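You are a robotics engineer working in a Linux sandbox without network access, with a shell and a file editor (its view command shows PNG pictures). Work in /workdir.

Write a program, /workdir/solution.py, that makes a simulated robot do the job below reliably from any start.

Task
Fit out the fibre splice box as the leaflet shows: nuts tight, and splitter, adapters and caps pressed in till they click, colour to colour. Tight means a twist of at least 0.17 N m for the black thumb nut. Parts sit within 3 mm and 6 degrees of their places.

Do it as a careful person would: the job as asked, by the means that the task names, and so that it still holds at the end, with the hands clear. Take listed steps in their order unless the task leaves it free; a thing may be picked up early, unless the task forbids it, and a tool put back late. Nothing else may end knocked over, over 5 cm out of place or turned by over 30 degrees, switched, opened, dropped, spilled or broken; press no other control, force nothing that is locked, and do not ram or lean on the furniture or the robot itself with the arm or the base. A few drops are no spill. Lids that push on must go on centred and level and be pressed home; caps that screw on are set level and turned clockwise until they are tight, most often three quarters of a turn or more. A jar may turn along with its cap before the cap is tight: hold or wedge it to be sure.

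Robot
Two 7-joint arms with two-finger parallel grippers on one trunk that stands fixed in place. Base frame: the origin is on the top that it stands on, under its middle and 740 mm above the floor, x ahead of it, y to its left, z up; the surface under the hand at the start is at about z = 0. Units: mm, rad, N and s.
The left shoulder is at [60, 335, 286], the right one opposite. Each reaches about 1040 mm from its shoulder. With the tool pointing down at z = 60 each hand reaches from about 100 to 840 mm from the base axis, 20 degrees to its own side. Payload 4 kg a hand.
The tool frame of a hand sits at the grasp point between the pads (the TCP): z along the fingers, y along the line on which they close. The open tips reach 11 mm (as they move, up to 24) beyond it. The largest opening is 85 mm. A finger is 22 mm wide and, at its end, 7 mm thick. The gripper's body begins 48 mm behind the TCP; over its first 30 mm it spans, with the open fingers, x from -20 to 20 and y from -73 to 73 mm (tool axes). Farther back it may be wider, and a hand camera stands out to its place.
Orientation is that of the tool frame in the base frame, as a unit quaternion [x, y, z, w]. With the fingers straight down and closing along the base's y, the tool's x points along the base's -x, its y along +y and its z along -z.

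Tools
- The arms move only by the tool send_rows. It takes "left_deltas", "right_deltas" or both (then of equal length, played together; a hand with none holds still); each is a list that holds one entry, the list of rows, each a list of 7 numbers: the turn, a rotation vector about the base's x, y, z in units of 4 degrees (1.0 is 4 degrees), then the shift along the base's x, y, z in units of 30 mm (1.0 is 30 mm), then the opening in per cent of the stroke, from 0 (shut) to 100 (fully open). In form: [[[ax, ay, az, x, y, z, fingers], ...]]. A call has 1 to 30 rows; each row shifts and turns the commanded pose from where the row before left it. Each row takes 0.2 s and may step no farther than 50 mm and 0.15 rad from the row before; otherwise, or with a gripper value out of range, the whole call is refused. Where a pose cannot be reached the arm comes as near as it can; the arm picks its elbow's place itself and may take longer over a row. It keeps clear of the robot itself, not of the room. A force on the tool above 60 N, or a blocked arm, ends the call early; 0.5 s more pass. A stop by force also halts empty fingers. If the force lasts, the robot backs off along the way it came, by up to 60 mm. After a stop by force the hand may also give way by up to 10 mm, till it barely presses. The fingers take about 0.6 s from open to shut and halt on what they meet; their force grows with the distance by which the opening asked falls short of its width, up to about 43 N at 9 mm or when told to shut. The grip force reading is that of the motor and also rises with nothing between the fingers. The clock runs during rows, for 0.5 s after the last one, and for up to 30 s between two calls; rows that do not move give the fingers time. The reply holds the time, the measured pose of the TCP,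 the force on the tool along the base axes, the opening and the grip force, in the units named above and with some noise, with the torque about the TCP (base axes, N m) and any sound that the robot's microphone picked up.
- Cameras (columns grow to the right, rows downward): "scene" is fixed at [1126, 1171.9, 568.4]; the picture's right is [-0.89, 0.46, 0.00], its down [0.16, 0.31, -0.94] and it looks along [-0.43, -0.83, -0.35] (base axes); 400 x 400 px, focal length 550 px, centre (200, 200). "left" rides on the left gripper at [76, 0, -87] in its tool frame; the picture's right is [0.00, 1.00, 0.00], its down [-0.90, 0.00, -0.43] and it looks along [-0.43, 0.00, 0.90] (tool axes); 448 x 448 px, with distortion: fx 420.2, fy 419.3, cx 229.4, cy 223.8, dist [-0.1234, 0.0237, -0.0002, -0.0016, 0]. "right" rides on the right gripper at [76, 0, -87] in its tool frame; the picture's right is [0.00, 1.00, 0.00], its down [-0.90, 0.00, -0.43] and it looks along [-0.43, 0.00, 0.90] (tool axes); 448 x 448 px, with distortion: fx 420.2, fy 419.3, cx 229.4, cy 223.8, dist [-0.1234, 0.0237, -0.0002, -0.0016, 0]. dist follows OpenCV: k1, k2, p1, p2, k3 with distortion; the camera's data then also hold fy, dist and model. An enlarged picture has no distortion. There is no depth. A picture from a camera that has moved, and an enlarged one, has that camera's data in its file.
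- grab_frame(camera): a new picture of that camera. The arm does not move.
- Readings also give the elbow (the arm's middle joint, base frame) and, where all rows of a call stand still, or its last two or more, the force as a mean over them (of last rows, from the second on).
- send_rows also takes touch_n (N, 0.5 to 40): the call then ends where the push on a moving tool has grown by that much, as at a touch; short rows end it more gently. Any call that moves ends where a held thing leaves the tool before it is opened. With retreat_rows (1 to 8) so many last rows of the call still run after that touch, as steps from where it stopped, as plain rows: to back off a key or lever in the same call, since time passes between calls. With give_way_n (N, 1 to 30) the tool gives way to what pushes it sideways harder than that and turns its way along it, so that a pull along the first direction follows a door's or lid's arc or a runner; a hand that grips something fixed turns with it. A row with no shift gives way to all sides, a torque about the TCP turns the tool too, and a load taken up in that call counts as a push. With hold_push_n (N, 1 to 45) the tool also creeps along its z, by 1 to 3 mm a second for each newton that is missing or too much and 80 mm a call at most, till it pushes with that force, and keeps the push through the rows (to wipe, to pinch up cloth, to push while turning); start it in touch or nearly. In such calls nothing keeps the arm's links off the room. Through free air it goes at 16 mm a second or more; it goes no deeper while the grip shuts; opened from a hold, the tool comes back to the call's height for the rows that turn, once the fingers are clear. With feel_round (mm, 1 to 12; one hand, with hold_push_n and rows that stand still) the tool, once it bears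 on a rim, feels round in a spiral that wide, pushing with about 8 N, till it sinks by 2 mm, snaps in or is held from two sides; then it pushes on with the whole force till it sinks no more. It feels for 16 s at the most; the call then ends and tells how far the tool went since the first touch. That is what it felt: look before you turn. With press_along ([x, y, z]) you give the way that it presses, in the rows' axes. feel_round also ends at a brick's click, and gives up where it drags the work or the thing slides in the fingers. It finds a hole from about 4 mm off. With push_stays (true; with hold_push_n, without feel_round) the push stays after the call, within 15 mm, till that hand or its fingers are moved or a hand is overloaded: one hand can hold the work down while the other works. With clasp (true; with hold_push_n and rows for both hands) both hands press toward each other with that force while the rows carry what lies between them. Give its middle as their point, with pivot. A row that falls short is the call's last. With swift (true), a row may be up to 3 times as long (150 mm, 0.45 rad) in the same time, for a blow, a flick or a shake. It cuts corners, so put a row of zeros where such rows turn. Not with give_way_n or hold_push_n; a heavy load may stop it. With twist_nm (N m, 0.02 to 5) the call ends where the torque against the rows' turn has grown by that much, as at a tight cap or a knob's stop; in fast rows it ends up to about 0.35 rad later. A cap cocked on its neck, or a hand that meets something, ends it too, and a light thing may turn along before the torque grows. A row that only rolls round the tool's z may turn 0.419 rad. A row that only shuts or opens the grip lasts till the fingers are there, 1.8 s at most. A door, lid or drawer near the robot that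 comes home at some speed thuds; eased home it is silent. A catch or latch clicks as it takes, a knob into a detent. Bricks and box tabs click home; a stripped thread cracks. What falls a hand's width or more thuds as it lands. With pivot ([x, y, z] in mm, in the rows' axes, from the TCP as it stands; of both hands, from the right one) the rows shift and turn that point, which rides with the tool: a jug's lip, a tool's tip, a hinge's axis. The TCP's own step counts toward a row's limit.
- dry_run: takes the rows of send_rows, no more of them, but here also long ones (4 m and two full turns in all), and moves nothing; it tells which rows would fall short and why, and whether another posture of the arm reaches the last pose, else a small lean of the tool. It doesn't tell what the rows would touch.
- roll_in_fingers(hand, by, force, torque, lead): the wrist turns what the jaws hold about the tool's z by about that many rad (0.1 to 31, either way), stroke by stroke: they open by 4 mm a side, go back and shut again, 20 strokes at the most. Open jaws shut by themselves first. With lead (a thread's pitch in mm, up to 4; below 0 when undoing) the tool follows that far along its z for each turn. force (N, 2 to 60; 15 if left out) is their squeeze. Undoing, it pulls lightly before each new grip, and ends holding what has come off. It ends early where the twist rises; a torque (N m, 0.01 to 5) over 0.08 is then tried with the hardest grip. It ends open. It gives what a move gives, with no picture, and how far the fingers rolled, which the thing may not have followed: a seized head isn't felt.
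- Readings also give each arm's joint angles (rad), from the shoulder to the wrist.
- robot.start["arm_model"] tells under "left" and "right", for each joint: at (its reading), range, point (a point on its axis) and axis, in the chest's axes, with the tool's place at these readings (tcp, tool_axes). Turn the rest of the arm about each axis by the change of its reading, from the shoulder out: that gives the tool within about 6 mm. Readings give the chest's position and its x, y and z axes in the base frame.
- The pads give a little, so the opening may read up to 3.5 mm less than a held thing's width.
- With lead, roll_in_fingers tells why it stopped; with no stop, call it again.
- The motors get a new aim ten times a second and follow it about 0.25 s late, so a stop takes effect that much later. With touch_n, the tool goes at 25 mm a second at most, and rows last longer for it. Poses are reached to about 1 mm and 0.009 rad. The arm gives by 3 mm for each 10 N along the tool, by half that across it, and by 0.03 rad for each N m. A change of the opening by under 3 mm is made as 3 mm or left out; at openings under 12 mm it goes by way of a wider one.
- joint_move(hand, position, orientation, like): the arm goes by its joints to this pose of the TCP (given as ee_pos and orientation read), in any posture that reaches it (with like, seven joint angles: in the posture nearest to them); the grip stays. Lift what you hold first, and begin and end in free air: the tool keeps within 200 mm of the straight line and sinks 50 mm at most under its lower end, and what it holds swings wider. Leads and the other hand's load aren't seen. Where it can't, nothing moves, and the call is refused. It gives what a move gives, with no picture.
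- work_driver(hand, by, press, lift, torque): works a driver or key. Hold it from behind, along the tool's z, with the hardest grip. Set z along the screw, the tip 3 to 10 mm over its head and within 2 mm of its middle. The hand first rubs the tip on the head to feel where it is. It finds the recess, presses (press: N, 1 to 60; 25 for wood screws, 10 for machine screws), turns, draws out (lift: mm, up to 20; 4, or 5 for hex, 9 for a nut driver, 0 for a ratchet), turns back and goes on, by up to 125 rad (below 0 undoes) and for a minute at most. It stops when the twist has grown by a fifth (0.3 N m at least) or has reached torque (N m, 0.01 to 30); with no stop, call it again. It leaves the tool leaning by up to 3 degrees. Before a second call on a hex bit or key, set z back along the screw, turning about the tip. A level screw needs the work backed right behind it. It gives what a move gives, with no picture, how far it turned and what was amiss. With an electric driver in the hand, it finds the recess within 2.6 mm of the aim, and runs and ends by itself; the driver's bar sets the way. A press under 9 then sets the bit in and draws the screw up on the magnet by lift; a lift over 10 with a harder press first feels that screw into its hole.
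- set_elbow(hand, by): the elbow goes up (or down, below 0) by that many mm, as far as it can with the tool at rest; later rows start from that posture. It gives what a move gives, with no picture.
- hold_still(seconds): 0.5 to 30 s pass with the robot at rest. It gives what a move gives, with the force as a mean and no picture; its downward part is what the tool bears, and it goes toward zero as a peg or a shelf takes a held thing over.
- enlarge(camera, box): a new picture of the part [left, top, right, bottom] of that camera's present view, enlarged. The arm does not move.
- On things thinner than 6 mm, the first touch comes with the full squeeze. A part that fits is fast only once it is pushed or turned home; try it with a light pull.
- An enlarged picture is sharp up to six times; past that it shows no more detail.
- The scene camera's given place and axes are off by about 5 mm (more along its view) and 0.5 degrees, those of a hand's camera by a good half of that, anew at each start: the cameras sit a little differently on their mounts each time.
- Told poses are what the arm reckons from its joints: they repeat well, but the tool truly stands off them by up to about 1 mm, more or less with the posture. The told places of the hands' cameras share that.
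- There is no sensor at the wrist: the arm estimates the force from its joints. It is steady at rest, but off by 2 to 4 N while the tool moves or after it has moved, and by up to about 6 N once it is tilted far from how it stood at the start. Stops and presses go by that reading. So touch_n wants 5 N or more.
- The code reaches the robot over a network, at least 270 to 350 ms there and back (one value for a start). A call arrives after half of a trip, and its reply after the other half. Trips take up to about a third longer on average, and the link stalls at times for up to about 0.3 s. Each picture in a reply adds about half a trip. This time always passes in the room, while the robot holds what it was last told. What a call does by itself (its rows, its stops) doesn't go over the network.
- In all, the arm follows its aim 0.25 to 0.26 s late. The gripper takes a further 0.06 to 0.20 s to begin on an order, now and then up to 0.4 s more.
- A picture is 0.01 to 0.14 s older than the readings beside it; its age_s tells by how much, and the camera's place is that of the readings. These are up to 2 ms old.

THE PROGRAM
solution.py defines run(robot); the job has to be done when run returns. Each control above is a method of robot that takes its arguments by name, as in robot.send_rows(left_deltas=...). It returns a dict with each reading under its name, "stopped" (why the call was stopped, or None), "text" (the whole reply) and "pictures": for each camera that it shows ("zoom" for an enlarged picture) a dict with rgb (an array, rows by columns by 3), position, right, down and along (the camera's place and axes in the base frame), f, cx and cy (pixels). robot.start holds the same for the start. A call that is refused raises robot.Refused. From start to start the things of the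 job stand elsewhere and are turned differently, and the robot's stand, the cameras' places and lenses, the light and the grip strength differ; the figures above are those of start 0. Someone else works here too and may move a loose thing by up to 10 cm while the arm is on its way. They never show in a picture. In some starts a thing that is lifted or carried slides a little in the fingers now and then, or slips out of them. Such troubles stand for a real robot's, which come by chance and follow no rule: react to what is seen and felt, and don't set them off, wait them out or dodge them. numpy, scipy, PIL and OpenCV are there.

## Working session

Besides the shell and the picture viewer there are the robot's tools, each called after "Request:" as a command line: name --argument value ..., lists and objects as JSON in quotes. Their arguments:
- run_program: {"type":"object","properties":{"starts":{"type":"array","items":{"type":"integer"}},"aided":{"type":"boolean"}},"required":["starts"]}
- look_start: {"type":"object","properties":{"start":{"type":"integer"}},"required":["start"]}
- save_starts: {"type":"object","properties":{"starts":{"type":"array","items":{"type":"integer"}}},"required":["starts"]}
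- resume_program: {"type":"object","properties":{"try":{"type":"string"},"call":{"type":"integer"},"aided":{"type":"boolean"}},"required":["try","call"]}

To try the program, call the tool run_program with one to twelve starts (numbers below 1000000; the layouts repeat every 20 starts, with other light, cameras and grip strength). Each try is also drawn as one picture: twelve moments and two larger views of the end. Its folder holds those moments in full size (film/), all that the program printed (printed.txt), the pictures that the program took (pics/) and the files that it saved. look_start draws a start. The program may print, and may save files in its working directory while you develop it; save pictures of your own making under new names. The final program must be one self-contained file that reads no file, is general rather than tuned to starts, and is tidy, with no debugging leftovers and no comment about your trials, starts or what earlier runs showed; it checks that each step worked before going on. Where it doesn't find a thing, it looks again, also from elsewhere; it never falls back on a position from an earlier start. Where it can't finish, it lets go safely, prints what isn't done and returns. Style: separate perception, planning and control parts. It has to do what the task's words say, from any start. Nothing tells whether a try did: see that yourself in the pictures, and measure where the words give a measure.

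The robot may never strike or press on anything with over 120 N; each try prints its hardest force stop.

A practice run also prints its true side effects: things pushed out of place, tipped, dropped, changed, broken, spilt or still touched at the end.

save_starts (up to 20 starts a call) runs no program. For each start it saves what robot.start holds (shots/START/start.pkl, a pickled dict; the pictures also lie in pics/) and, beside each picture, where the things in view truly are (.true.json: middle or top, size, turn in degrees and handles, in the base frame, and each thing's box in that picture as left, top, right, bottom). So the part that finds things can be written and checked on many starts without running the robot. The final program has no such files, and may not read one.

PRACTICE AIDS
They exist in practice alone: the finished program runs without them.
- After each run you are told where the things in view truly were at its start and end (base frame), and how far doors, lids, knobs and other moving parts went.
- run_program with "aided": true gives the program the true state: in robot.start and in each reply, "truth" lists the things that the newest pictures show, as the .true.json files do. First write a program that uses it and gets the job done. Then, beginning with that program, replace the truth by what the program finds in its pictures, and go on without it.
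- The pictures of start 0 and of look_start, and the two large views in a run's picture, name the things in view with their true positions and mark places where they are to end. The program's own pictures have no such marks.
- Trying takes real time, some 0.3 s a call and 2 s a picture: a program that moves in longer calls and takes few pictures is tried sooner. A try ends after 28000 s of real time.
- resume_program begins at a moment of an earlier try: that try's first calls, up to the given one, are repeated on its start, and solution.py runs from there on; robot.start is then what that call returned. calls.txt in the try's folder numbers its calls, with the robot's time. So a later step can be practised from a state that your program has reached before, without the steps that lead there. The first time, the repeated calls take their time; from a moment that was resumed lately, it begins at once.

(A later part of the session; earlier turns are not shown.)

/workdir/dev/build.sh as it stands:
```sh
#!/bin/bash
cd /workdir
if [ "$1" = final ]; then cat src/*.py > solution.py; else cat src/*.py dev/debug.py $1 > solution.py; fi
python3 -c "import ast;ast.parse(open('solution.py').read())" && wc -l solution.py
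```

```bash
cd /workdir; sed -n 371,730p src/40_control.py; cat dev/debug.py; cat dev/x_drop.py
```

```text
        """Looks for a part round about a place, and puts it back into the stock if it is there."""
        views, others = self.look_round(place), self.things()
        lying = next(iter(take_stock(views, self.table, [shape], others)), None)
        found = reconsider(views, lying, Thing(shape, shift(*place[:2], 20)), others, 160)
        if found:
            self.stock.append(found)

    def inspect(self, arm, tool, thing):
        """Looks closely at a part from both sides of a grip; gives it as it is seen, or None."""
        behind = backed(tool, LOOK_BACK)
        sides = sorted((behind @ shift(0, aside, 0) for aside in (35, -35)), key=partial(distance, arm.pose))
        views = [view for pose in sides for view in self.view_from(arm, pose, thing)]
        views = views or self.view_from(arm, behind, thing) or self.look_round(thing.pose[:3, 3], thing)
        lying = None if thing.seen_in else recognise(views, thing, self.known())
        return reconsider(views, lying, thing, self.things(without=thing), 20)

    def measure_box(self, view, covers):
        """The box as this view shows it, with the errors of its camera."""
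        others = self.contents() + covers
        box, support = fit([view], self.box, slack((3, 3, 0.7), (0.1, 0.1, 1)), others=others, reaches=(2.5, 1.5, 0.8, 0.5, 0.3))
        if support < 0.5:
            raise Lost(self.box, "is not where it was")
        self.box = box.at(levelled(box.pose))
        return box


class Job(Bench):
    """The moves that fit the parts."""

    def __init__(self, robot):
        super().__init__(robot)
        self.steps = leaflet()     # those still to do
        self.spoilt = []    # picks that have failed in the present step
        self.begun = False  # whether the present step's part may have been left in its place

    # ---- Fetching a part ----

    def choose_pick(self, thing, step, room):
        """The best way to pick the thing up that the arm can follow and that has not failed before, or None."""
        poses = {hand: arm.aim for hand, arm in self.arms.items()}
        refused = []
        for pick in picks(thing, self.box.pose @ step.seat, self.reaches, room, poses):
            if len(refused) < 12 and not any(pick.resembles(other, 18) for other in self.spoilt + refused):
                if self.route(self.arms[pick.hand], backed(pick.tool, LOOK_BACK), FULL_GAP, then=[pick.tool, raised(pick.tool, LIFT)]):
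                    return pick
                refused.append(pick)
        return None

    def sight(self, thing, step):
        """Looks at the thing from close by, until a pick has been planned from where it was looked at."""
        looked = None
        for _ in range(4):
            pick = self.choose_pick(thing, step, self.room(without=thing))
            if looked and (pick is None or pick.resembles(looked, 50)):
                break
            looked = pick or self.choose_pick(thing, step, Room(self.fixtures))
            if looked is None:
                break
            seen = self.inspect(self.arms[looked.hand], looked.tool, thing)
            if seen is None:
                raise Lost(thing, "is not where it was")
            thing.pose = seen.pose
        if pick is None or len(self.spoilt) > 2:
            self.spoilt.clear()
            if looked:
                self.drag_free(thing)
            raise Lost(thing, "could not be taken hold of where it lay")
        return pick

    def drag_free(self, thing):
        """Slides a part away from what is around it, with the shut fingers pressed lightly on its top."""
        for hand, tool, step in itertools.islice(drags(thing, self.reaches, self.room(without=thing)), 5):
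            arm = self.arms[hand]
            if self.try_travel(arm, backed(tool, LOOK_BACK), then=[tool]):
                arm.set_opening(0)
                arm.move(backed(tool, 20))
                arm.feel(line(arm.aim, tool, 3) + line(tool, raised(tool, -5), 2), 6)
                pressed = raised(arm.aim, -2.5)
                arm.send([pressed] * 2 + line(pressed, shift(*step) @ pressed, 3), touch_n=20)
                arm.move(raised(arm.aim, 6), 2)
                return

    def pick_up(self, step):
        thing = min(self.in_stock(step.shape), key=lambda thing: distance(thing.pose, self.box.pose @ step.seat))
        pick = self.sight(thing, step)
        arm = self.arms[pick.hand]
        self.spoilt.append(pick)
        self.travel(arm, backed(pick.tool, NEAR), pick.opening)
        arm.move(backed(pick.tool, 28))
        if arm.feel(line(arm.aim, pick.tool, 4.5)) or not arm.take(thing, pick.grip):
            raise Lost(thing, "did not come between the fingers")
        self.stock.remove(thing)
        if not pick.grip.makeshift:
            arm.measure_held(6)
        aside = way_out(self.room(), [arm.held, arm.body])
        if aside.any():
            arm.move(shift(*aside[:2], 3) @ arm.aim, 5)
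        arm.move(raised(arm.aim, LIFT), 20)
        self.spoilt.clear()
        return arm

    def offer(self, giver, taker):
        """Brings the two hands together for a handover; gives the grip that the taker is to use, or None."""
        room = self.room()
        places = meeting_places(self.table, room, giver.reach)
        for grip in handover_grips(giver.shape, giver.grip):
            for pose in itertools.islice(handover_poses(giver.reach, taker.reach, room, places, giver.grip, grip), 3):
                if self.try_travel(giver, pose @ giver.grip.tool) and \
                        self.try_travel(taker, backed(pose @ grip.tool, 70), FULL_GAP, beside=True):
                    return grip
        return None

    def hand_over(self, giver):
        """Passes the part to the other hand, which takes it from its top; gives the arm that then holds it."""
        taker = self.other(giver)
        for _ in range(2):
            grip = self.offer(giver, taker)
            if grip is None:
                break
            giver.measure_held()
            view = taker.look(around(giver.held, 9))
            guess = sweep(view, giver.held, slack((2.5, 2.5, 0), (0, 0, 0)), 0.7, taker.pose[:3, :3], [giver.body])[0]
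            thing, _ = fit([view], guess, slack((1, 1, 1), (0.7, 0.7, 0.7)), others=[giver.body], reaches=(1.5, 1, 0.6, 0.4))
            thing = face_up([view], thing, [giver.body])
            if thing.pose[:3, 2] @ giver.held.pose[:3, 2] < 0:
                giver.grip = giver.grip.turned(UPSIDE_DOWN)
            if angle_between((thing.pose @ grip.tool)[:3, 2], taker.aim[:3, 2]) > 20:
                continue
            taker.opening = grip.width + 10
            taker.move(backed(thing.pose @ grip.tool, 28))
            if taker.feel(line(taker.aim, thing.pose @ grip.tool, 4.5)) or not taker.take(thing, grip):
                taker.move(backed(taker.aim, 70))
                giver.send([giver.aim])
                continue
            giver.let_go(14)
            giver.move(backed(giver.aim, 80))
            taker.measure_held(6)
            return taker
        return giver

    def set_down(self, arm):
        """Sets the held part down on a free piece of the table, or else back where it lay."""
        self.back_out(arm)
        room, shape = self.room(), arm.shape
        poses = list(itertools.islice(settings_down(arm.reach, room, free_places(self.table, room, arm.reach), shape, arm.grip), 8))
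        for pose in poses + [arm.taken_from] * (lowest(Thing(shape, arm.taken_from)) < 3):
            tool = pose @ arm.grip.tool
            tool = raised(tool, max(0, 2 - lowest(gripper(tool, arm.grip.width))))
            if self.try_travel(arm, raised(tool, LIFT), then=[tool]):
                arm.move(raised(tool, 20))
                arm.feel(line(arm.aim, raised(tool, -3), 2.5), 6)
                self.stock.append(Thing(shape, pose))
                arm.let_go(12)
                arm.withdraw(arm.aim[2, 3] + LIFT)
                return
        raise Trouble(f"there is no room to set the {shape.name} down")

    def placings(self, arm, step):
        return placings(arm.reach, self.room(), self.box.pose @ step.seat, arm.shape, arm.grip)

    def fetch(self, step):
        """Gives the arm that holds the step's part ready to go in."""
        for _ in range(4):
            arm = self.pick_up(step)
            if not any(self.placings(arm, step)):
                arm = self.hand_over(arm)
            if any(self.placings(arm, step)):
                return arm
            self.set_down(arm)
        raise Trouble(f"the {step.shape.name} could not be turned the right way")

    # ---- Fitting a part ----

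    def line_up(self, arm, step):
        """Brings the held part over its place, looks at both, and gives the tool's pose for the part on its seat."""
        for _, tool in itertools.islice(self.placings(arm, step), 4):
            seat = inverse(self.box.pose) @ tool @ inverse(arm.grip.tool)
            if self.try_travel(arm, at_height(tool, LOOK_HEIGHT), then=[tool]):
                arm.measure_held()
                goal = self.measure_box(arm.look(), [arm.held]).pose @ seat @ arm.grip.tool
                if arm.grip.lets_in(arm.shape):
                    return goal
                break
        raise Trouble(f"the {step.shape.name} could not be brought over its place")

    @staticmethod
    def insert(arm, goal, step):
        """Lowers the held part into its place, and presses it if that is its way; tells whether it has gone in."""
        for aside in ((0, 0), (1, 0), (-1, 0), (0, 1), (0, -1)):
            target = shift(*aside, 0) @ goal
            arm.move(raised(target, step.entry + 4))
            for touch in (TOUCH, 1.5 * TOUCH):
                if not arm.feel(descent(target, step, arm.aim[2, 3] - goal[2, 3]), touch):
                    return False
                if arm.pose[2, 3] - goal[2, 3] < step.inside:
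                    if step.fixing == "press":
                        arm.press(goal[2, 3] - 1.5)
                    return step.fixing != "press" or arm.snapped or arm.pose[2, 3] - goal[2, 3] < 2.5
                target = shift(*(goal - arm.pose)[:2, 3], 0) @ target
        return False

    @staticmethod
    def roll(arm, step, angle, torque):
        """Turns the nut between the fingers; gives how far it went and whether it got tight."""
        reply = arm.call("roll_in_fingers", hand=arm.hand, by=angle, force=30, torque=torque, lead=THREAD)
        arm.aim, arm.opening = arm.pose, max(arm.gap, 36)
        if "nothing" in reply["text"]:
            raise Lost(Thing(NUT, arm.pose), "left the fingers")
        arm.move(at_height(arm.aim, (step.seat @ GRIPS["nut"][0].tool)[2, 3] + 2.5))
        return reply["fingers rolled"], "twist" in reply["text"]

    def screw_down(self, arm, step):
        """Turns the nut on its stud until it is tight; tells whether it ran down the whole thread."""
        arm.shape, arm.grip, turned = None, None, 0
        for _ in range(5):
            angle, tight = self.roll(arm, step, 15, TWISTS[0])
            turned += angle
            if tight:
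                self.roll(arm, step, 0.5, TWISTS[1])
                return turned * THREAD / math.tau > step.tight - 1
        raise Trouble("the thumb nut does not get tight")

    def has_snapped(self):
        return any(arm.snapped for arm in self.arms.values())

    def press_on_top(self, arm, step):
        """Touches a part's top with the shut fingers and pushes it home if need be; tells whether it is home."""
        top = max(solid.bounds[1][2] for solid in step.shape.solids if solid.bounds[0][1] < 0 < solid.bounds[1][1])
        goal = fingers_down(*apply(self.box.pose @ step.seat, (0, 0, top + finger_reach(0))), heading(-arm.aim[:3, 0]))
        arm.move(raised(goal, step.entry + 25))
        arm.set_opening(0)
        met = arm.feel(descent(goal, step, step.entry + 25)) and arm.pose[2, 3] - goal[2, 3] < step.inside + 1
        if met and step.fixing == "press":
            arm.press(goal[2, 3] - 3)
        home = met and abs(arm.pose[2, 3] - goal[2, 3]) < (3.5 if step.fixing == "lay" else 2)
        arm.move(raised(goal, step.entry + 25))
        return home

    def sees_in_place(self, arm, step, heights=(0,)):
        """Whether the hand's camera shows the part on its seat, or at one of these heights above it."""
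        arm.withdraw(max(LOOK_HEIGHT, step.seat[2, 3] + 105))
        view = arm.look()
        box = self.measure_box(view, [Thing(step.shape, self.box.pose @ step.seat)])
        others = [box] + [item.at(box.pose @ item.pose) for item in self.fitted]
        return any(is_on_seat(view, Thing(step.shape, raised(box.pose @ step.seat, height)), others) for height in heights)

    def finish(self, arm, step):
        """Fixes and lets go of a part that is in its place, and makes sure of it by ear, eye or touch."""
        if step.fixing == "screw":
            fast = self.screw_down(arm, step)
        else:
            fast = arm.shape and (self.has_snapped() or step.fixing != "press")
        if arm.shape:
            arm.let_go()
        if not (fast and self.sees_in_place(arm, step)) and not self.press_on_top(arm, step):
            raise Lost(Thing(step.shape, self.box.pose @ step.seat), "is not on its seat")
        if step.fixing == "press" and not self.has_snapped():
            self.begun = False
            raise Lost(Thing(step.shape, self.box.pose @ step.seat), "did not click")

    def put(self, arm, step):
        self.begun = True
        for _ in range(2):
            goal = self.line_up(arm, step)
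            if self.insert(arm, goal, step):
                self.finish(arm, step)
                return
            arm.move(at_height(arm.aim, LOOK_HEIGHT))
        raise Trouble(f"the {step.shape.name} does not go in")

    def take_up(self, step):
        """Finishes with a part that has been left in its place; tells whether there was one."""
        grip, seat = GRIPS[step.shape.kind][0], self.box.pose @ step.seat
        for arm in sorted(self.arms.values(), key=lambda arm: arm.reach.crossing(seat)):
            for _, tool in itertools.islice(placings(arm.reach, self.room(), seat, step.shape, grip), 3):
                if self.try_travel(arm, at_height(tool, LOOK_HEIGHT), grip.width + 12, then=[tool]):
                    if not self.sees_in_place(arm, step, np.arange(0, step.tight + 3, 3)):
                        return False
                    goal = self.box.pose @ inverse(seat @ inverse(step.seat)) @ tool
                    if step.fixing == "screw":
                        arm.move(raised(goal, step.entry + 15))
                        arm.feel(line(arm.aim, raised(goal, 3), 4.5))
                    self.finish(arm, step)
                    return True
        return False

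    # ---- The whole job ----

    def recover(self):
        """Draws both hands back into free air, and sets down whatever they hold."""
        for arm in sorted(self.arms.values(), key=lambda arm: arm.shape is not None):
            arm.raise_elbow()
            arm.withdraw(LOOK_HEIGHT)
            if arm.shape:
                self.set_down(arm)

    def start_over(self):
        self.begun = False
        for arm in self.arms.values():
            arm.snapped = False

    def in_stock(self, shape):
        return [thing for thing in self.stock if thing.shape is shape]

    def has_all(self, shape):
        return len(self.in_stock(shape)) >= sum(step.shape is shape for step in self.steps)

    def attempt(self, step, trouble, afresh):
        """Gets over the last trouble, if there was one, and tries the step."""
        lost = getattr(trouble, "thing", None)
        if trouble:
            self.stock = [thing for thing in self.stock if thing is not lost]
            self.recover()
        if afresh or self.table is None or (lost and lost.shape is BOX):
            self.survey([step.shape for step in self.steps])
        if self.begun and self.take_up(step):
            return
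        self.start_over()
        if lost and lost.shape is not BOX and not self.has_all(lost.shape):
            self.search(lost.shape, lost.pose[:3, 3])
        if not self.has_all(step.shape) and not afresh:
            self.survey([step.shape for step in self.steps])
        if not self.has_all(step.shape):
            self.search(step.shape, self.box.pose[:3, 3])
        if not self.in_stock(step.shape):
            raise Trouble(f"the {step.shape.name} was not found")
        self.put(self.fetch(step), step)

    def work(self):
        """Does the steps in their order, and gives up when one of them has failed too often."""
        trouble, failures = None, 0
        while self.steps and failures < PATIENCE:
            try:
                self.attempt(self.steps[0], trouble, afresh=failures % 3 == 2)
            except (Trouble, ArithmeticError, ValueError, cv2.error) as error:
                print(f"Trying again: {error}.")
                trouble, failures = error, failures + 1
            else:
                step = self.steps.pop(0)
                self.fitted.append(Thing(step.shape, step.seat))
                self.spoilt, self.begun, trouble, failures = [], False, None, 0

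    def leave(self):
        """Lets go of whatever is held, and takes the hands away from the work."""
        for action in (self.recover, *(partial(self.park, arm) for arm in self.arms.values())):
            try:
                action()
            except Trouble as error:
                print(f"While leaving: {error}.")


def run(robot):
    job = Job(robot)
    job.work()
    job.leave()
    print("Not done: " + ", ".join(step.shape.name for step in job.steps) if job.steps else "The splice box is fitted out.")

# ---- dev only ----
import pickle as _pk, time as _tm, traceback as _tb, builtins as _bi
_LOG=open('log.txt','w'); _CALLS=[0]; _CAP=[2000]; _T0=_tm.time()
np.set_printoptions(precision=2,suppress=True,linewidth=200)
def _log(*a): _bi.print(*a,file=_LOG,flush=True)
def print(*a):
    _log("##",*a)
    import sys
    if sys.exc_info()[1] is not None and not isinstance(sys.exc_info()[1],Trouble): _log(_tb.format_exc()); _bi.print("BUG")
    if not str(a[0]).startswith(' '): _bi.print(_CALLS[0],*a)
def _ps(p): return f'({p[0,3]:.1f},{p[1,3]:.1f},{p[2,3]:.1f} y{heading(p[:3,0]):.1f} z{p[:3,2].round(2)})'
_TRUE=[]
def _true(t,far=150):
    if not _TRUE: return ''
    T=_TRUE[0]; T=T['things'] if isinstance(T,dict) else T
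    w=t.shape.name.split()
    return [('TRUE',x['centre'],x['yaw'],x.get('tilt')) for x in T if all(a in x['name'] for a in w) and np.linalg.norm(np.subtract(x['centre'],t.pose[:3,3]))<far]
class _Proxy:
    def __init__(s,r): s._r=r; s.start=r.start; s.Refused=r.Refused
    def __getattr__(s,name):
        def f(**k):
            _CALLS[0]+=1
            if _CALLS[0]>_CAP[0] or _tm.time()-_T0>5000: raise RuntimeError('dev cap')
            r=getattr(s._r,name)(**k)
            if 'truth' in r: _TRUE[:]=[r['truth']]
            if name=='enlarge': return r
            if name=='dry_run':
                if 'every row' not in r['text']: _log(_CALLS[0],'dry',r['text'])
                return r
            if name=='roll_in_fingers' and 'fingers rolled' not in r: _log('KEYS',list(r)); r['fingers rolled']=float(r['text'].split('fingers rolled:')[1].split()[0])
            h=k.get('hand') or ('left' if 'left_deltas' in k else 'right')
            extra=[l for l in r['text'].split('\n') if not l.startswith(('left_','right_','chest','clock','truth')) and 'joints allow' not in l]
            n=len(k[h+'_deltas'][0]) if h+'_deltas' in k else name
            _log(_CALLS[0],f"{r['clock']:.0f}s",h[0],n,{a:b for a,b in k.items() if 'deltas' not in a and a!='hand'} or '',r[h+'_ee_pos'],'F',r[h+'_wrist_force'],'gap',r[h+'_finger_gap'],r[h+'_grip_force'],*extra,*(['Q',r[h+'_joint angles']] if r[h+'_joint angles'][1]<0.1 or name=='joint_move' else []))
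            return r
        return f
_send=Arm.send
def _send2(self,poses,*a,**k):
    r=_send(self,poses,*a,**k); e=untwist(self.pose@inverse(poses[-1])); _log('      err',(self.pose-poses[-1])[:3,3].round(1),np.degrees(e[3:]).round(1),'elbow',self.reading('elbow').round(),'sag',round(self.reach.elbow_height(self.pose)-self.reading('elbow')[2]),'lean',round(angle_between(self.pose[:3,2],-Z)),'link',_link(self)); return r
_BOARD=[]
def _link(arm):
    if not _BOARD: return 999
    e,w=arm.reading('elbow'),apply(arm.pose,(0,0,-arm.reach.hand))
    return round(_BOARD[-1].query(np.r_[np.linspace(arm.reach.shoulder,e,20),np.linspace(e,w,20)])[0].min())
Arm.send=_send2
_look=Arm.look
def _look2(self,points=None):
    v=_look(self,points); v.n=_CALLS[0]
    _pk.dump(dict(rgb=cv2.imencode('.jpg',v.rgb.astype(np.uint8),[cv2.IMWRITE_JPEG_QUALITY,98,cv2.IMWRITE_JPEG_SAMPLING_FACTOR,cv2.IMWRITE_JPEG_SAMPLING_FACTOR_444])[1],told=v.told,f=v.focal,c=v.centre,cor=v.camera.correction,hue=v.camera.table_hue,tool=v.gripper.pose,gap=self.grip.width-1 if self.grip else self.gap,hand=self.hand),_VF); _pk.dump(v.n,_VF); _VF.flush()
    return v
_VF=open('views.pk','wb'); Arm.look=_look2
_FF=open('fits.pk','wb')
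def _wrap(name,show):
    g=globals()[name]
    def f(*a,**k):
        r=g(*a,**k); show(r,*a,**k); return r
    globals()[name]=f
def _rec(tag,views,before,after,others=()):
    _pk.dump((tag,[v.n for v in views],before.shape.name,before.pose,after.pose if after else None,[(t.shape.name,t.pose) for t in others]),_FF); _FF.flush()
def _d(a,b,axes):
    e=untwist(inverse(frame(axes,a.pose[:3,3]))@b.pose@inverse(a.pose)@frame(axes,a.pose[:3,3])); return f'{e[:3].round(1)} {np.degrees(e[3:]).round(1)}'
def _s1(r,views,t,known,*a): _log('   recognise',[v.n for v in views],t.shape.name,t.pose[:3,3].round(1),r and _ps(r.pose),_true(t)); _rec('rec',views,t,r,known)
def _s4(r,views,shape,known,place,reach,g):
    rival=g[0]
    t=Thing(shape,shift(*place)); _log('   fallen',[v.n for v in views],shape.name,place.round(),reach,rival and _ps(rival.pose),'->',r and _ps(r.pose),_true(t,400)); _rec(f'fallen{reach}',views,t,r,known)
_wrap('find_fallen',_s4)
_wrap('find_board',lambda r,*a: r and _BOARD.append(cKDTree(Room([r]).points)))
def _s2(r,v,t,tool,*a): _log('   held',v.n,r and _d(t,r,tool[:3,:3]),r and f'moved {distance(t.pose,r.pose):.1f} {angle_between(t.pose[:3,2],r.pose[:3,2]):.1f}',r and _ps(r.pose),_true(t)); _rec('held',[v],t,r)
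def _s3(r,*a): _log('   stock',[v.n for v in a[0]],len(r),[(t.shape.name,t.pose[:3,3].round().tolist()) for t in r]); _pk.dump([(t.shape.name,t.pose) for t in list(r)+list(a[3])],open(f'stock{_CALLS[0]}.pk','wb'))
_wrap('recognise',_s1); _wrap('fit_held',_s2); _wrap('take_stock',_s3)
_wrap('learn_mount',lambda r,c,*a:_log('   camera',untwist(c.correction)*[1,1,1,57.3,57.3,57.3],r and _ps(r.pose)))
_fit=fit
def fit(views,thing,*a,**k):
    r=_fit(views,thing,*a,**k); who=_tb.extract_stack(limit=2)[0].name
    if who=='<genexpr>': who=_tb.extract_stack(limit=3)[0].name+'*'
    if who in('measure_box','hand_over','fit_held','fit_held*','is_on_seat'):
        _log('     fit',who,views[0].n,_d(thing,r[0],np.eye(3)),f'support {r[1]:.2f}',f'like {likeness(views[0],r[0]):.2f}' if who[0] in 'hi' else '')
        if who[:3]!='fit': _rec(who,views,thing,r[0],k.get('others',()))
    return r
_run=run
def run(robot):
    t=_tm.time()
    try: _run(_Proxy(robot))
    except Exception: _log(_tb.format_exc()); _bi.print(_tb.format_exc()[-600:])
    _log('real',round(_tm.time()-t),'cpu',round(_tm.process_time()))
_put=Job.put
def _put2(self,arm,step):
    _put(self,arm,step); print('  DONE',step.shape.name,round(float(arm.readings['clock'])))
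Job.put=_put2
_drag=Job.drag_free
def _drag2(self,thing):
    d=next(drags(thing,self.reaches,self.room(without=thing)),None); _log('## DRAG',thing.shape.name,_ps(thing.pose),'box',apply(inverse(self.box.pose),thing.pose[:3,3]).round(),d and (d[0],_ps(d[1]),d[2].round())); _drag(self,thing)
Job.drag_free=_drag2
_sight=Job.sight
def _sight2(self,thing,step):
    p=_sight(self,thing,step); _log('   pick',p.hand,'MAKESHIFT'*p.grip.makeshift,'w',p.grip.width,'play',p.opening-p.grip.width,'cost',round(p.grip.cost,1),_ps(p.tool)); return p
Job.sight=_sight2

# ---- dev only: drop parts on purpose to practise the recovery ----
import random as _rd
_CAP[0]=2600
_R=_rd.Random(); _STATE=dict(n=0,job=None,step=None)
_glide=Arm.glide
def _glide2(self,poses):
    job=_STATE['job']
    if self.shape and len(poses)>=8 and _STATE['step'] is not job.steps[0] and not job.other(self).shape:
        p={'cassette':0.12,'cover':0.25}.get(self.shape.kind,0.4)
        if _R.random()<p:
            _STATE['step']=job.steps[0]
            over=[k for k,q in enumerate(poses[:-3]) if (np.abs(apply(inverse(job.box.pose),q[:3,3])[:2])<(135,100)).all()]
            k=_R.choice(over) if over and _R.random()<0.85 else _R.randrange(2,len(poses)-3)
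            a=max(0,k-12)
            if a: self.send(poses[:a])
            rows=self.rows(poses[a:k+4]); 
            for row in rows[self.hand+'_deltas'][0][k-a:]: row[6]=min(100,100*(self.grip.width+12)/FULL_GAP)
            at=poses[k+1]@inverse(self.grip.tool)
            _log('## DROP',self.shape.name,_ps(at),'speed',round(distance(poses[k+1],poses[k])*5),'box',apply(inverse(job.box.pose),at[:3,3]).round())
            self.call('send_rows',**rows); self.aim=poses[k+3]; self.send([self.aim]*3)
    _glide(self,poses)
Arm.glide=_glide2
PATIENCE=6
_work=Job.work
def _work2(self):
    _STATE['job']=self; _R.seed(int(self.arms['left'].lens['rgb'].sum()))
    while self.steps:
        _work(self)
        if self.steps:
            s=self.steps.pop(0); print('SKIP',s.shape.name); self.begun=False; self.spoilt=[]
            if s.shape.kind in('cassette','cover') or self.table is None: break
            if s.shape.kind=='adapter': self.steps=[t for t in self.steps if t.shape.name!=s.shape.name.replace('adapter','cap')]
            try: self.recover()
            except Trouble: break
Job.work=_work2
```

```bash
cd /workdir; cat dev/t27.py; ls runs | tail -30; df -h . | tail -1
```

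```text
from lib import *
for r in sys.argv[1:]:
    V=loadviews(r); out=[]
    for tag,ns,a,b,o in loadfits(r):
        if a.shape.kind!='adapter' or tag not in('held','hand_over') or b is None: continue
        v=V[ns[0]]; axes=v.gripper.pose[:3,:3]; res=[]
        for t in look_alikes(b):
            if tag=='held': f,s=fit([v], t, slack((1.5, 1, 0.4), (0.4, 2, 1)), axes, reaches=(1, 0.7, 0.4, 0.25))
            else:
                g=V[ns[0]-1].gripper
                f,s=fit([v], t, slack((1, 1, 1), (0.7, 0.7, 0.7)), others=[g], reaches=(1.5, 1, 0.6, 0.4))
            res.append(s)
        out.append(f'{ns[0]}{"H" if tag!="held" else "|" if abs(axes[:,2]@b.pose[:3,2])>0.7 else "-"}{res[0]:.2f}/{res[1]:.2f}'+('!!' if res[0]<res[1]+0.05 else ''))
    print(r,' '.join(out))
025_start74
025_start75
025_start78
025_start82
025_start85
026_start13
027_start13
027_start161
027_start163
027_start164
027_start166
027_start167
027_start168
027_start170
027_start171
027_start176
027_start177
027_start179
028_start180
028_start181
028_start182
028_start183
028_start184
028_start185
028_start186
028_start187
028_start188
028_start189
028_start190
028_start191
Run 019 (aided, 12 starts 21-39): 8 whole. Fail: 22,39 leaning cassette picks; 36 splitter slid + force stops in recover; 37 splitter dropped, not found. Files >40MB get lost on restart.
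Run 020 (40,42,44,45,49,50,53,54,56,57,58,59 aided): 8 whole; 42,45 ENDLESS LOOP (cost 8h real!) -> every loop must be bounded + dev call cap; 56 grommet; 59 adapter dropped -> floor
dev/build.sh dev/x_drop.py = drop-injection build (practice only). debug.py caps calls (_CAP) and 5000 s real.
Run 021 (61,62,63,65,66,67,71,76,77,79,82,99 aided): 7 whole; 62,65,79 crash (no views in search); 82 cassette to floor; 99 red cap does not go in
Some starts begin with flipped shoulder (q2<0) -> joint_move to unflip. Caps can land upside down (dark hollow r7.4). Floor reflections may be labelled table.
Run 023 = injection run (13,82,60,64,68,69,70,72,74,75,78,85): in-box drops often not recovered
Run 024 (unaided dev; 102,105,119,122,125,139,100,103,107,111,114,116): 11 whole; 119 nut dropped, cannot be taken hold of
After 024: new Leftover (warmth), CEM climb, reconsider(), makeshift grips, way_out; tests dev/mkcases.py + t18 (fallen), t19/t20 (picks), t22 (survey)
After 025: skin fix (wall tops), elbow raising (follow), drag_free, cover upside down, meeting_places; t23 (drags), t24 (fit_held regress)
/dev/vda        252G  5.4G   76G   7% /
```

```bash
cd /workdir/dev; timeout 550 python3 t27.py 028_start18{0..9} 028_start19{0,1}
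```

```text
028_start180 424-0.61/0.27 432-0.74/0.41 433H0.91/0.51 439|0.76/0.57 447|0.84/0.56 477-0.59/0.26 485-0.75/0.39 486H0.95/0.53 492|0.78/0.54 500|0.93/0.57 529-0.67/0.31 537-0.74/0.38 538H0.96/0.51 544|0.89/0.53 552|0.83/0.53 583-0.75/0.33 591-0.77/0.38 592H0.91/0.53 598|0.95/0.55 606|0.89/0.55
028_start181 462-0.64/0.40 470-0.76/0.42 471H0.77/0.52 477|0.83/0.53 485|0.70/0.52 513-0.83/0.40 522-0.92/0.39 523H0.45/0.51!! 529|0.74/0.53 537|0.74/0.51 566-0.84/0.42 574-0.90/0.39 575H0.54/0.49!! 581|0.76/0.54 590|0.77/0.52 620-0.73/0.36 628-0.75/0.46 629H0.76/0.59 635|0.79/0.58 643|0.77/0.52
028_start182 477-0.57/0.32 485-0.75/0.33 486H0.95/0.53 492|0.83/0.54 500|0.82/0.49 527-0.89/0.45 535-0.88/0.43 536H0.89/0.49 542|0.83/0.58 550|0.83/0.53 577-0.88/0.39 586-0.94/0.43 587H0.96/0.52 593|0.79/0.56 601|0.88/0.58 627-0.87/0.43 635-0.93/0.44 636H0.90/0.54 642|0.84/0.53 650|0.82/0.51
028_start183 439-0.79/0.40 449-0.92/0.42 450H0.88/0.51 456|0.80/0.55 464|0.94/0.55 494-0.56/0.26 502-0.67/0.32 503H0.82/0.48 509|0.82/0.52 517|0.82/0.52 546-0.66/0.29 554-0.73/0.37 555H0.88/0.49 561|0.70/0.54 569|0.82/0.51 599-0.65/0.33 607-0.69/0.41 608H0.63/0.49 614|0.85/0.50 622|0.82/0.57
028_start184 434-0.84/0.40 443-0.88/0.41 444H0.95/0.62 450|0.80/0.54 458|0.76/0.51 488-0.84/0.40 497-0.93/0.42 498H0.98/0.59 504|0.85/0.58 512|0.85/0.51 544-0.90/0.40 552-0.93/0.38 553H0.63/0.61!! 559|0.84/0.62 567|0.82/0.53 599-0.66/0.34 607-0.72/0.40 608H0.89/0.63 614|0.81/0.55 622|0.80/0.54
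028_start185 411-0.64/0.27 419-0.73/0.36 420H0.93/0.52 426|0.82/0.60 435|0.82/0.51 464-0.82/0.39 473-0.93/0.42 474H0.95/0.55 480|0.81/0.61 488|0.81/0.53 525-0.77/0.41 533-0.77/0.44 534H0.85/0.53 540|0.86/0.53 549|0.80/0.60 586-0.82/0.36 594-0.71/0.39 595H0.85/0.53 601|0.82/0.56 609|0.84/0.56
028_start186 444-0.85/0.38 453-0.94/0.42 454H0.94/0.51 460|0.77/0.51 468|0.82/0.60 497-0.74/0.34 505-0.80/0.49 506H0.93/0.48 512|0.81/0.49 520|0.80/0.50 549-0.69/0.41 557-0.79/0.46 558H0.91/0.57 564|0.84/0.52 572|0.84/0.53 601-0.76/0.37 609-0.78/0.45 610H0.84/0.56 616|0.79/0.59 624|0.78/0.48
028_start187 413-0.70/0.30 421-0.78/0.35 422H0.90/0.49 428|0.74/0.55 436|0.78/0.52 462-0.81/0.61 470-0.97/0.69 471H0.90/0.61 477|0.69/0.36 485|0.65/0.28 514-0.67/0.32 522-0.74/0.42 523H0.76/0.52 529|0.82/0.60 537|0.79/0.55 573-0.76/0.34 581-0.85/0.33 582H0.93/0.51 588|0.95/0.51 596|0.80/0.55
028_start188 475-0.87/0.70 483-0.85/0.70 484H0.87/0.62 490|0.78/0.44 498|0.68/0.40 526-0.64/0.31 535-0.75/0.32 536H0.65/0.43 542|0.87/0.57 550|0.85/0.51 577-0.60/0.30 585-0.76/0.41 586H0.88/0.47 592|0.81/0.57 600|0.86/0.51 628-0.89/0.42 637-0.91/0.43 638H0.86/0.57 644|0.97/0.54 652|0.91/0.54
028_start189 395-0.76/0.33 403-0.78/0.41 404H0.94/0.50 410|0.83/0.59 418|0.80/0.56 447-0.86/0.43 456-0.90/0.40 457H0.90/0.50 463|0.96/0.55 472|0.85/0.54 500-0.70/0.36 508-0.73/0.41 509H0.94/0.52 515|0.85/0.59 524|0.74/0.51 552-0.84/0.41 561-0.91/0.45 562H0.88/0.58 568|0.80/0.56 577|0.81/0.60
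028_start190 394-0.62/0.58!! 431-0.86/0.41 440-0.90/0.42 441H0.88/0.50 447|0.82/0.56 455|0.89/0.52 486-0.87/0.40 494-0.94/0.41 495H0.53/0.27 501|0.74/0.53 509|0.75/0.53 540-0.63/0.31 548-0.69/0.39 549H0.76/0.48 555|0.68/0.48 563|0.75/0.49 593-0.89/0.44 602-0.92/0.45 603H0.55/0.50!! 609|0.73/0.51 617|0.88/0.51
028_start191 396-0.71/0.36 404-0.77/0.40 405H0.92/0.51 411|0.84/0.54 419|0.83/0.53 448-0.68/0.30 456-0.79/0.43 457H0.92/0.54 463|0.86/0.52 471|0.83/0.53 499-0.86/0.39 508-0.90/0.38 509H0.62/0.54 515|0.85/0.53 523|0.85/0.53 554-0.77/0.35 562-0.75/0.46 563H0.90/0.57 569|0.83/0.55 577|0.82/0.48
```

```bash
cd /workdir; dev/build.sh; cp -r src dev/src_029
```

```text
2265 solution.py
```

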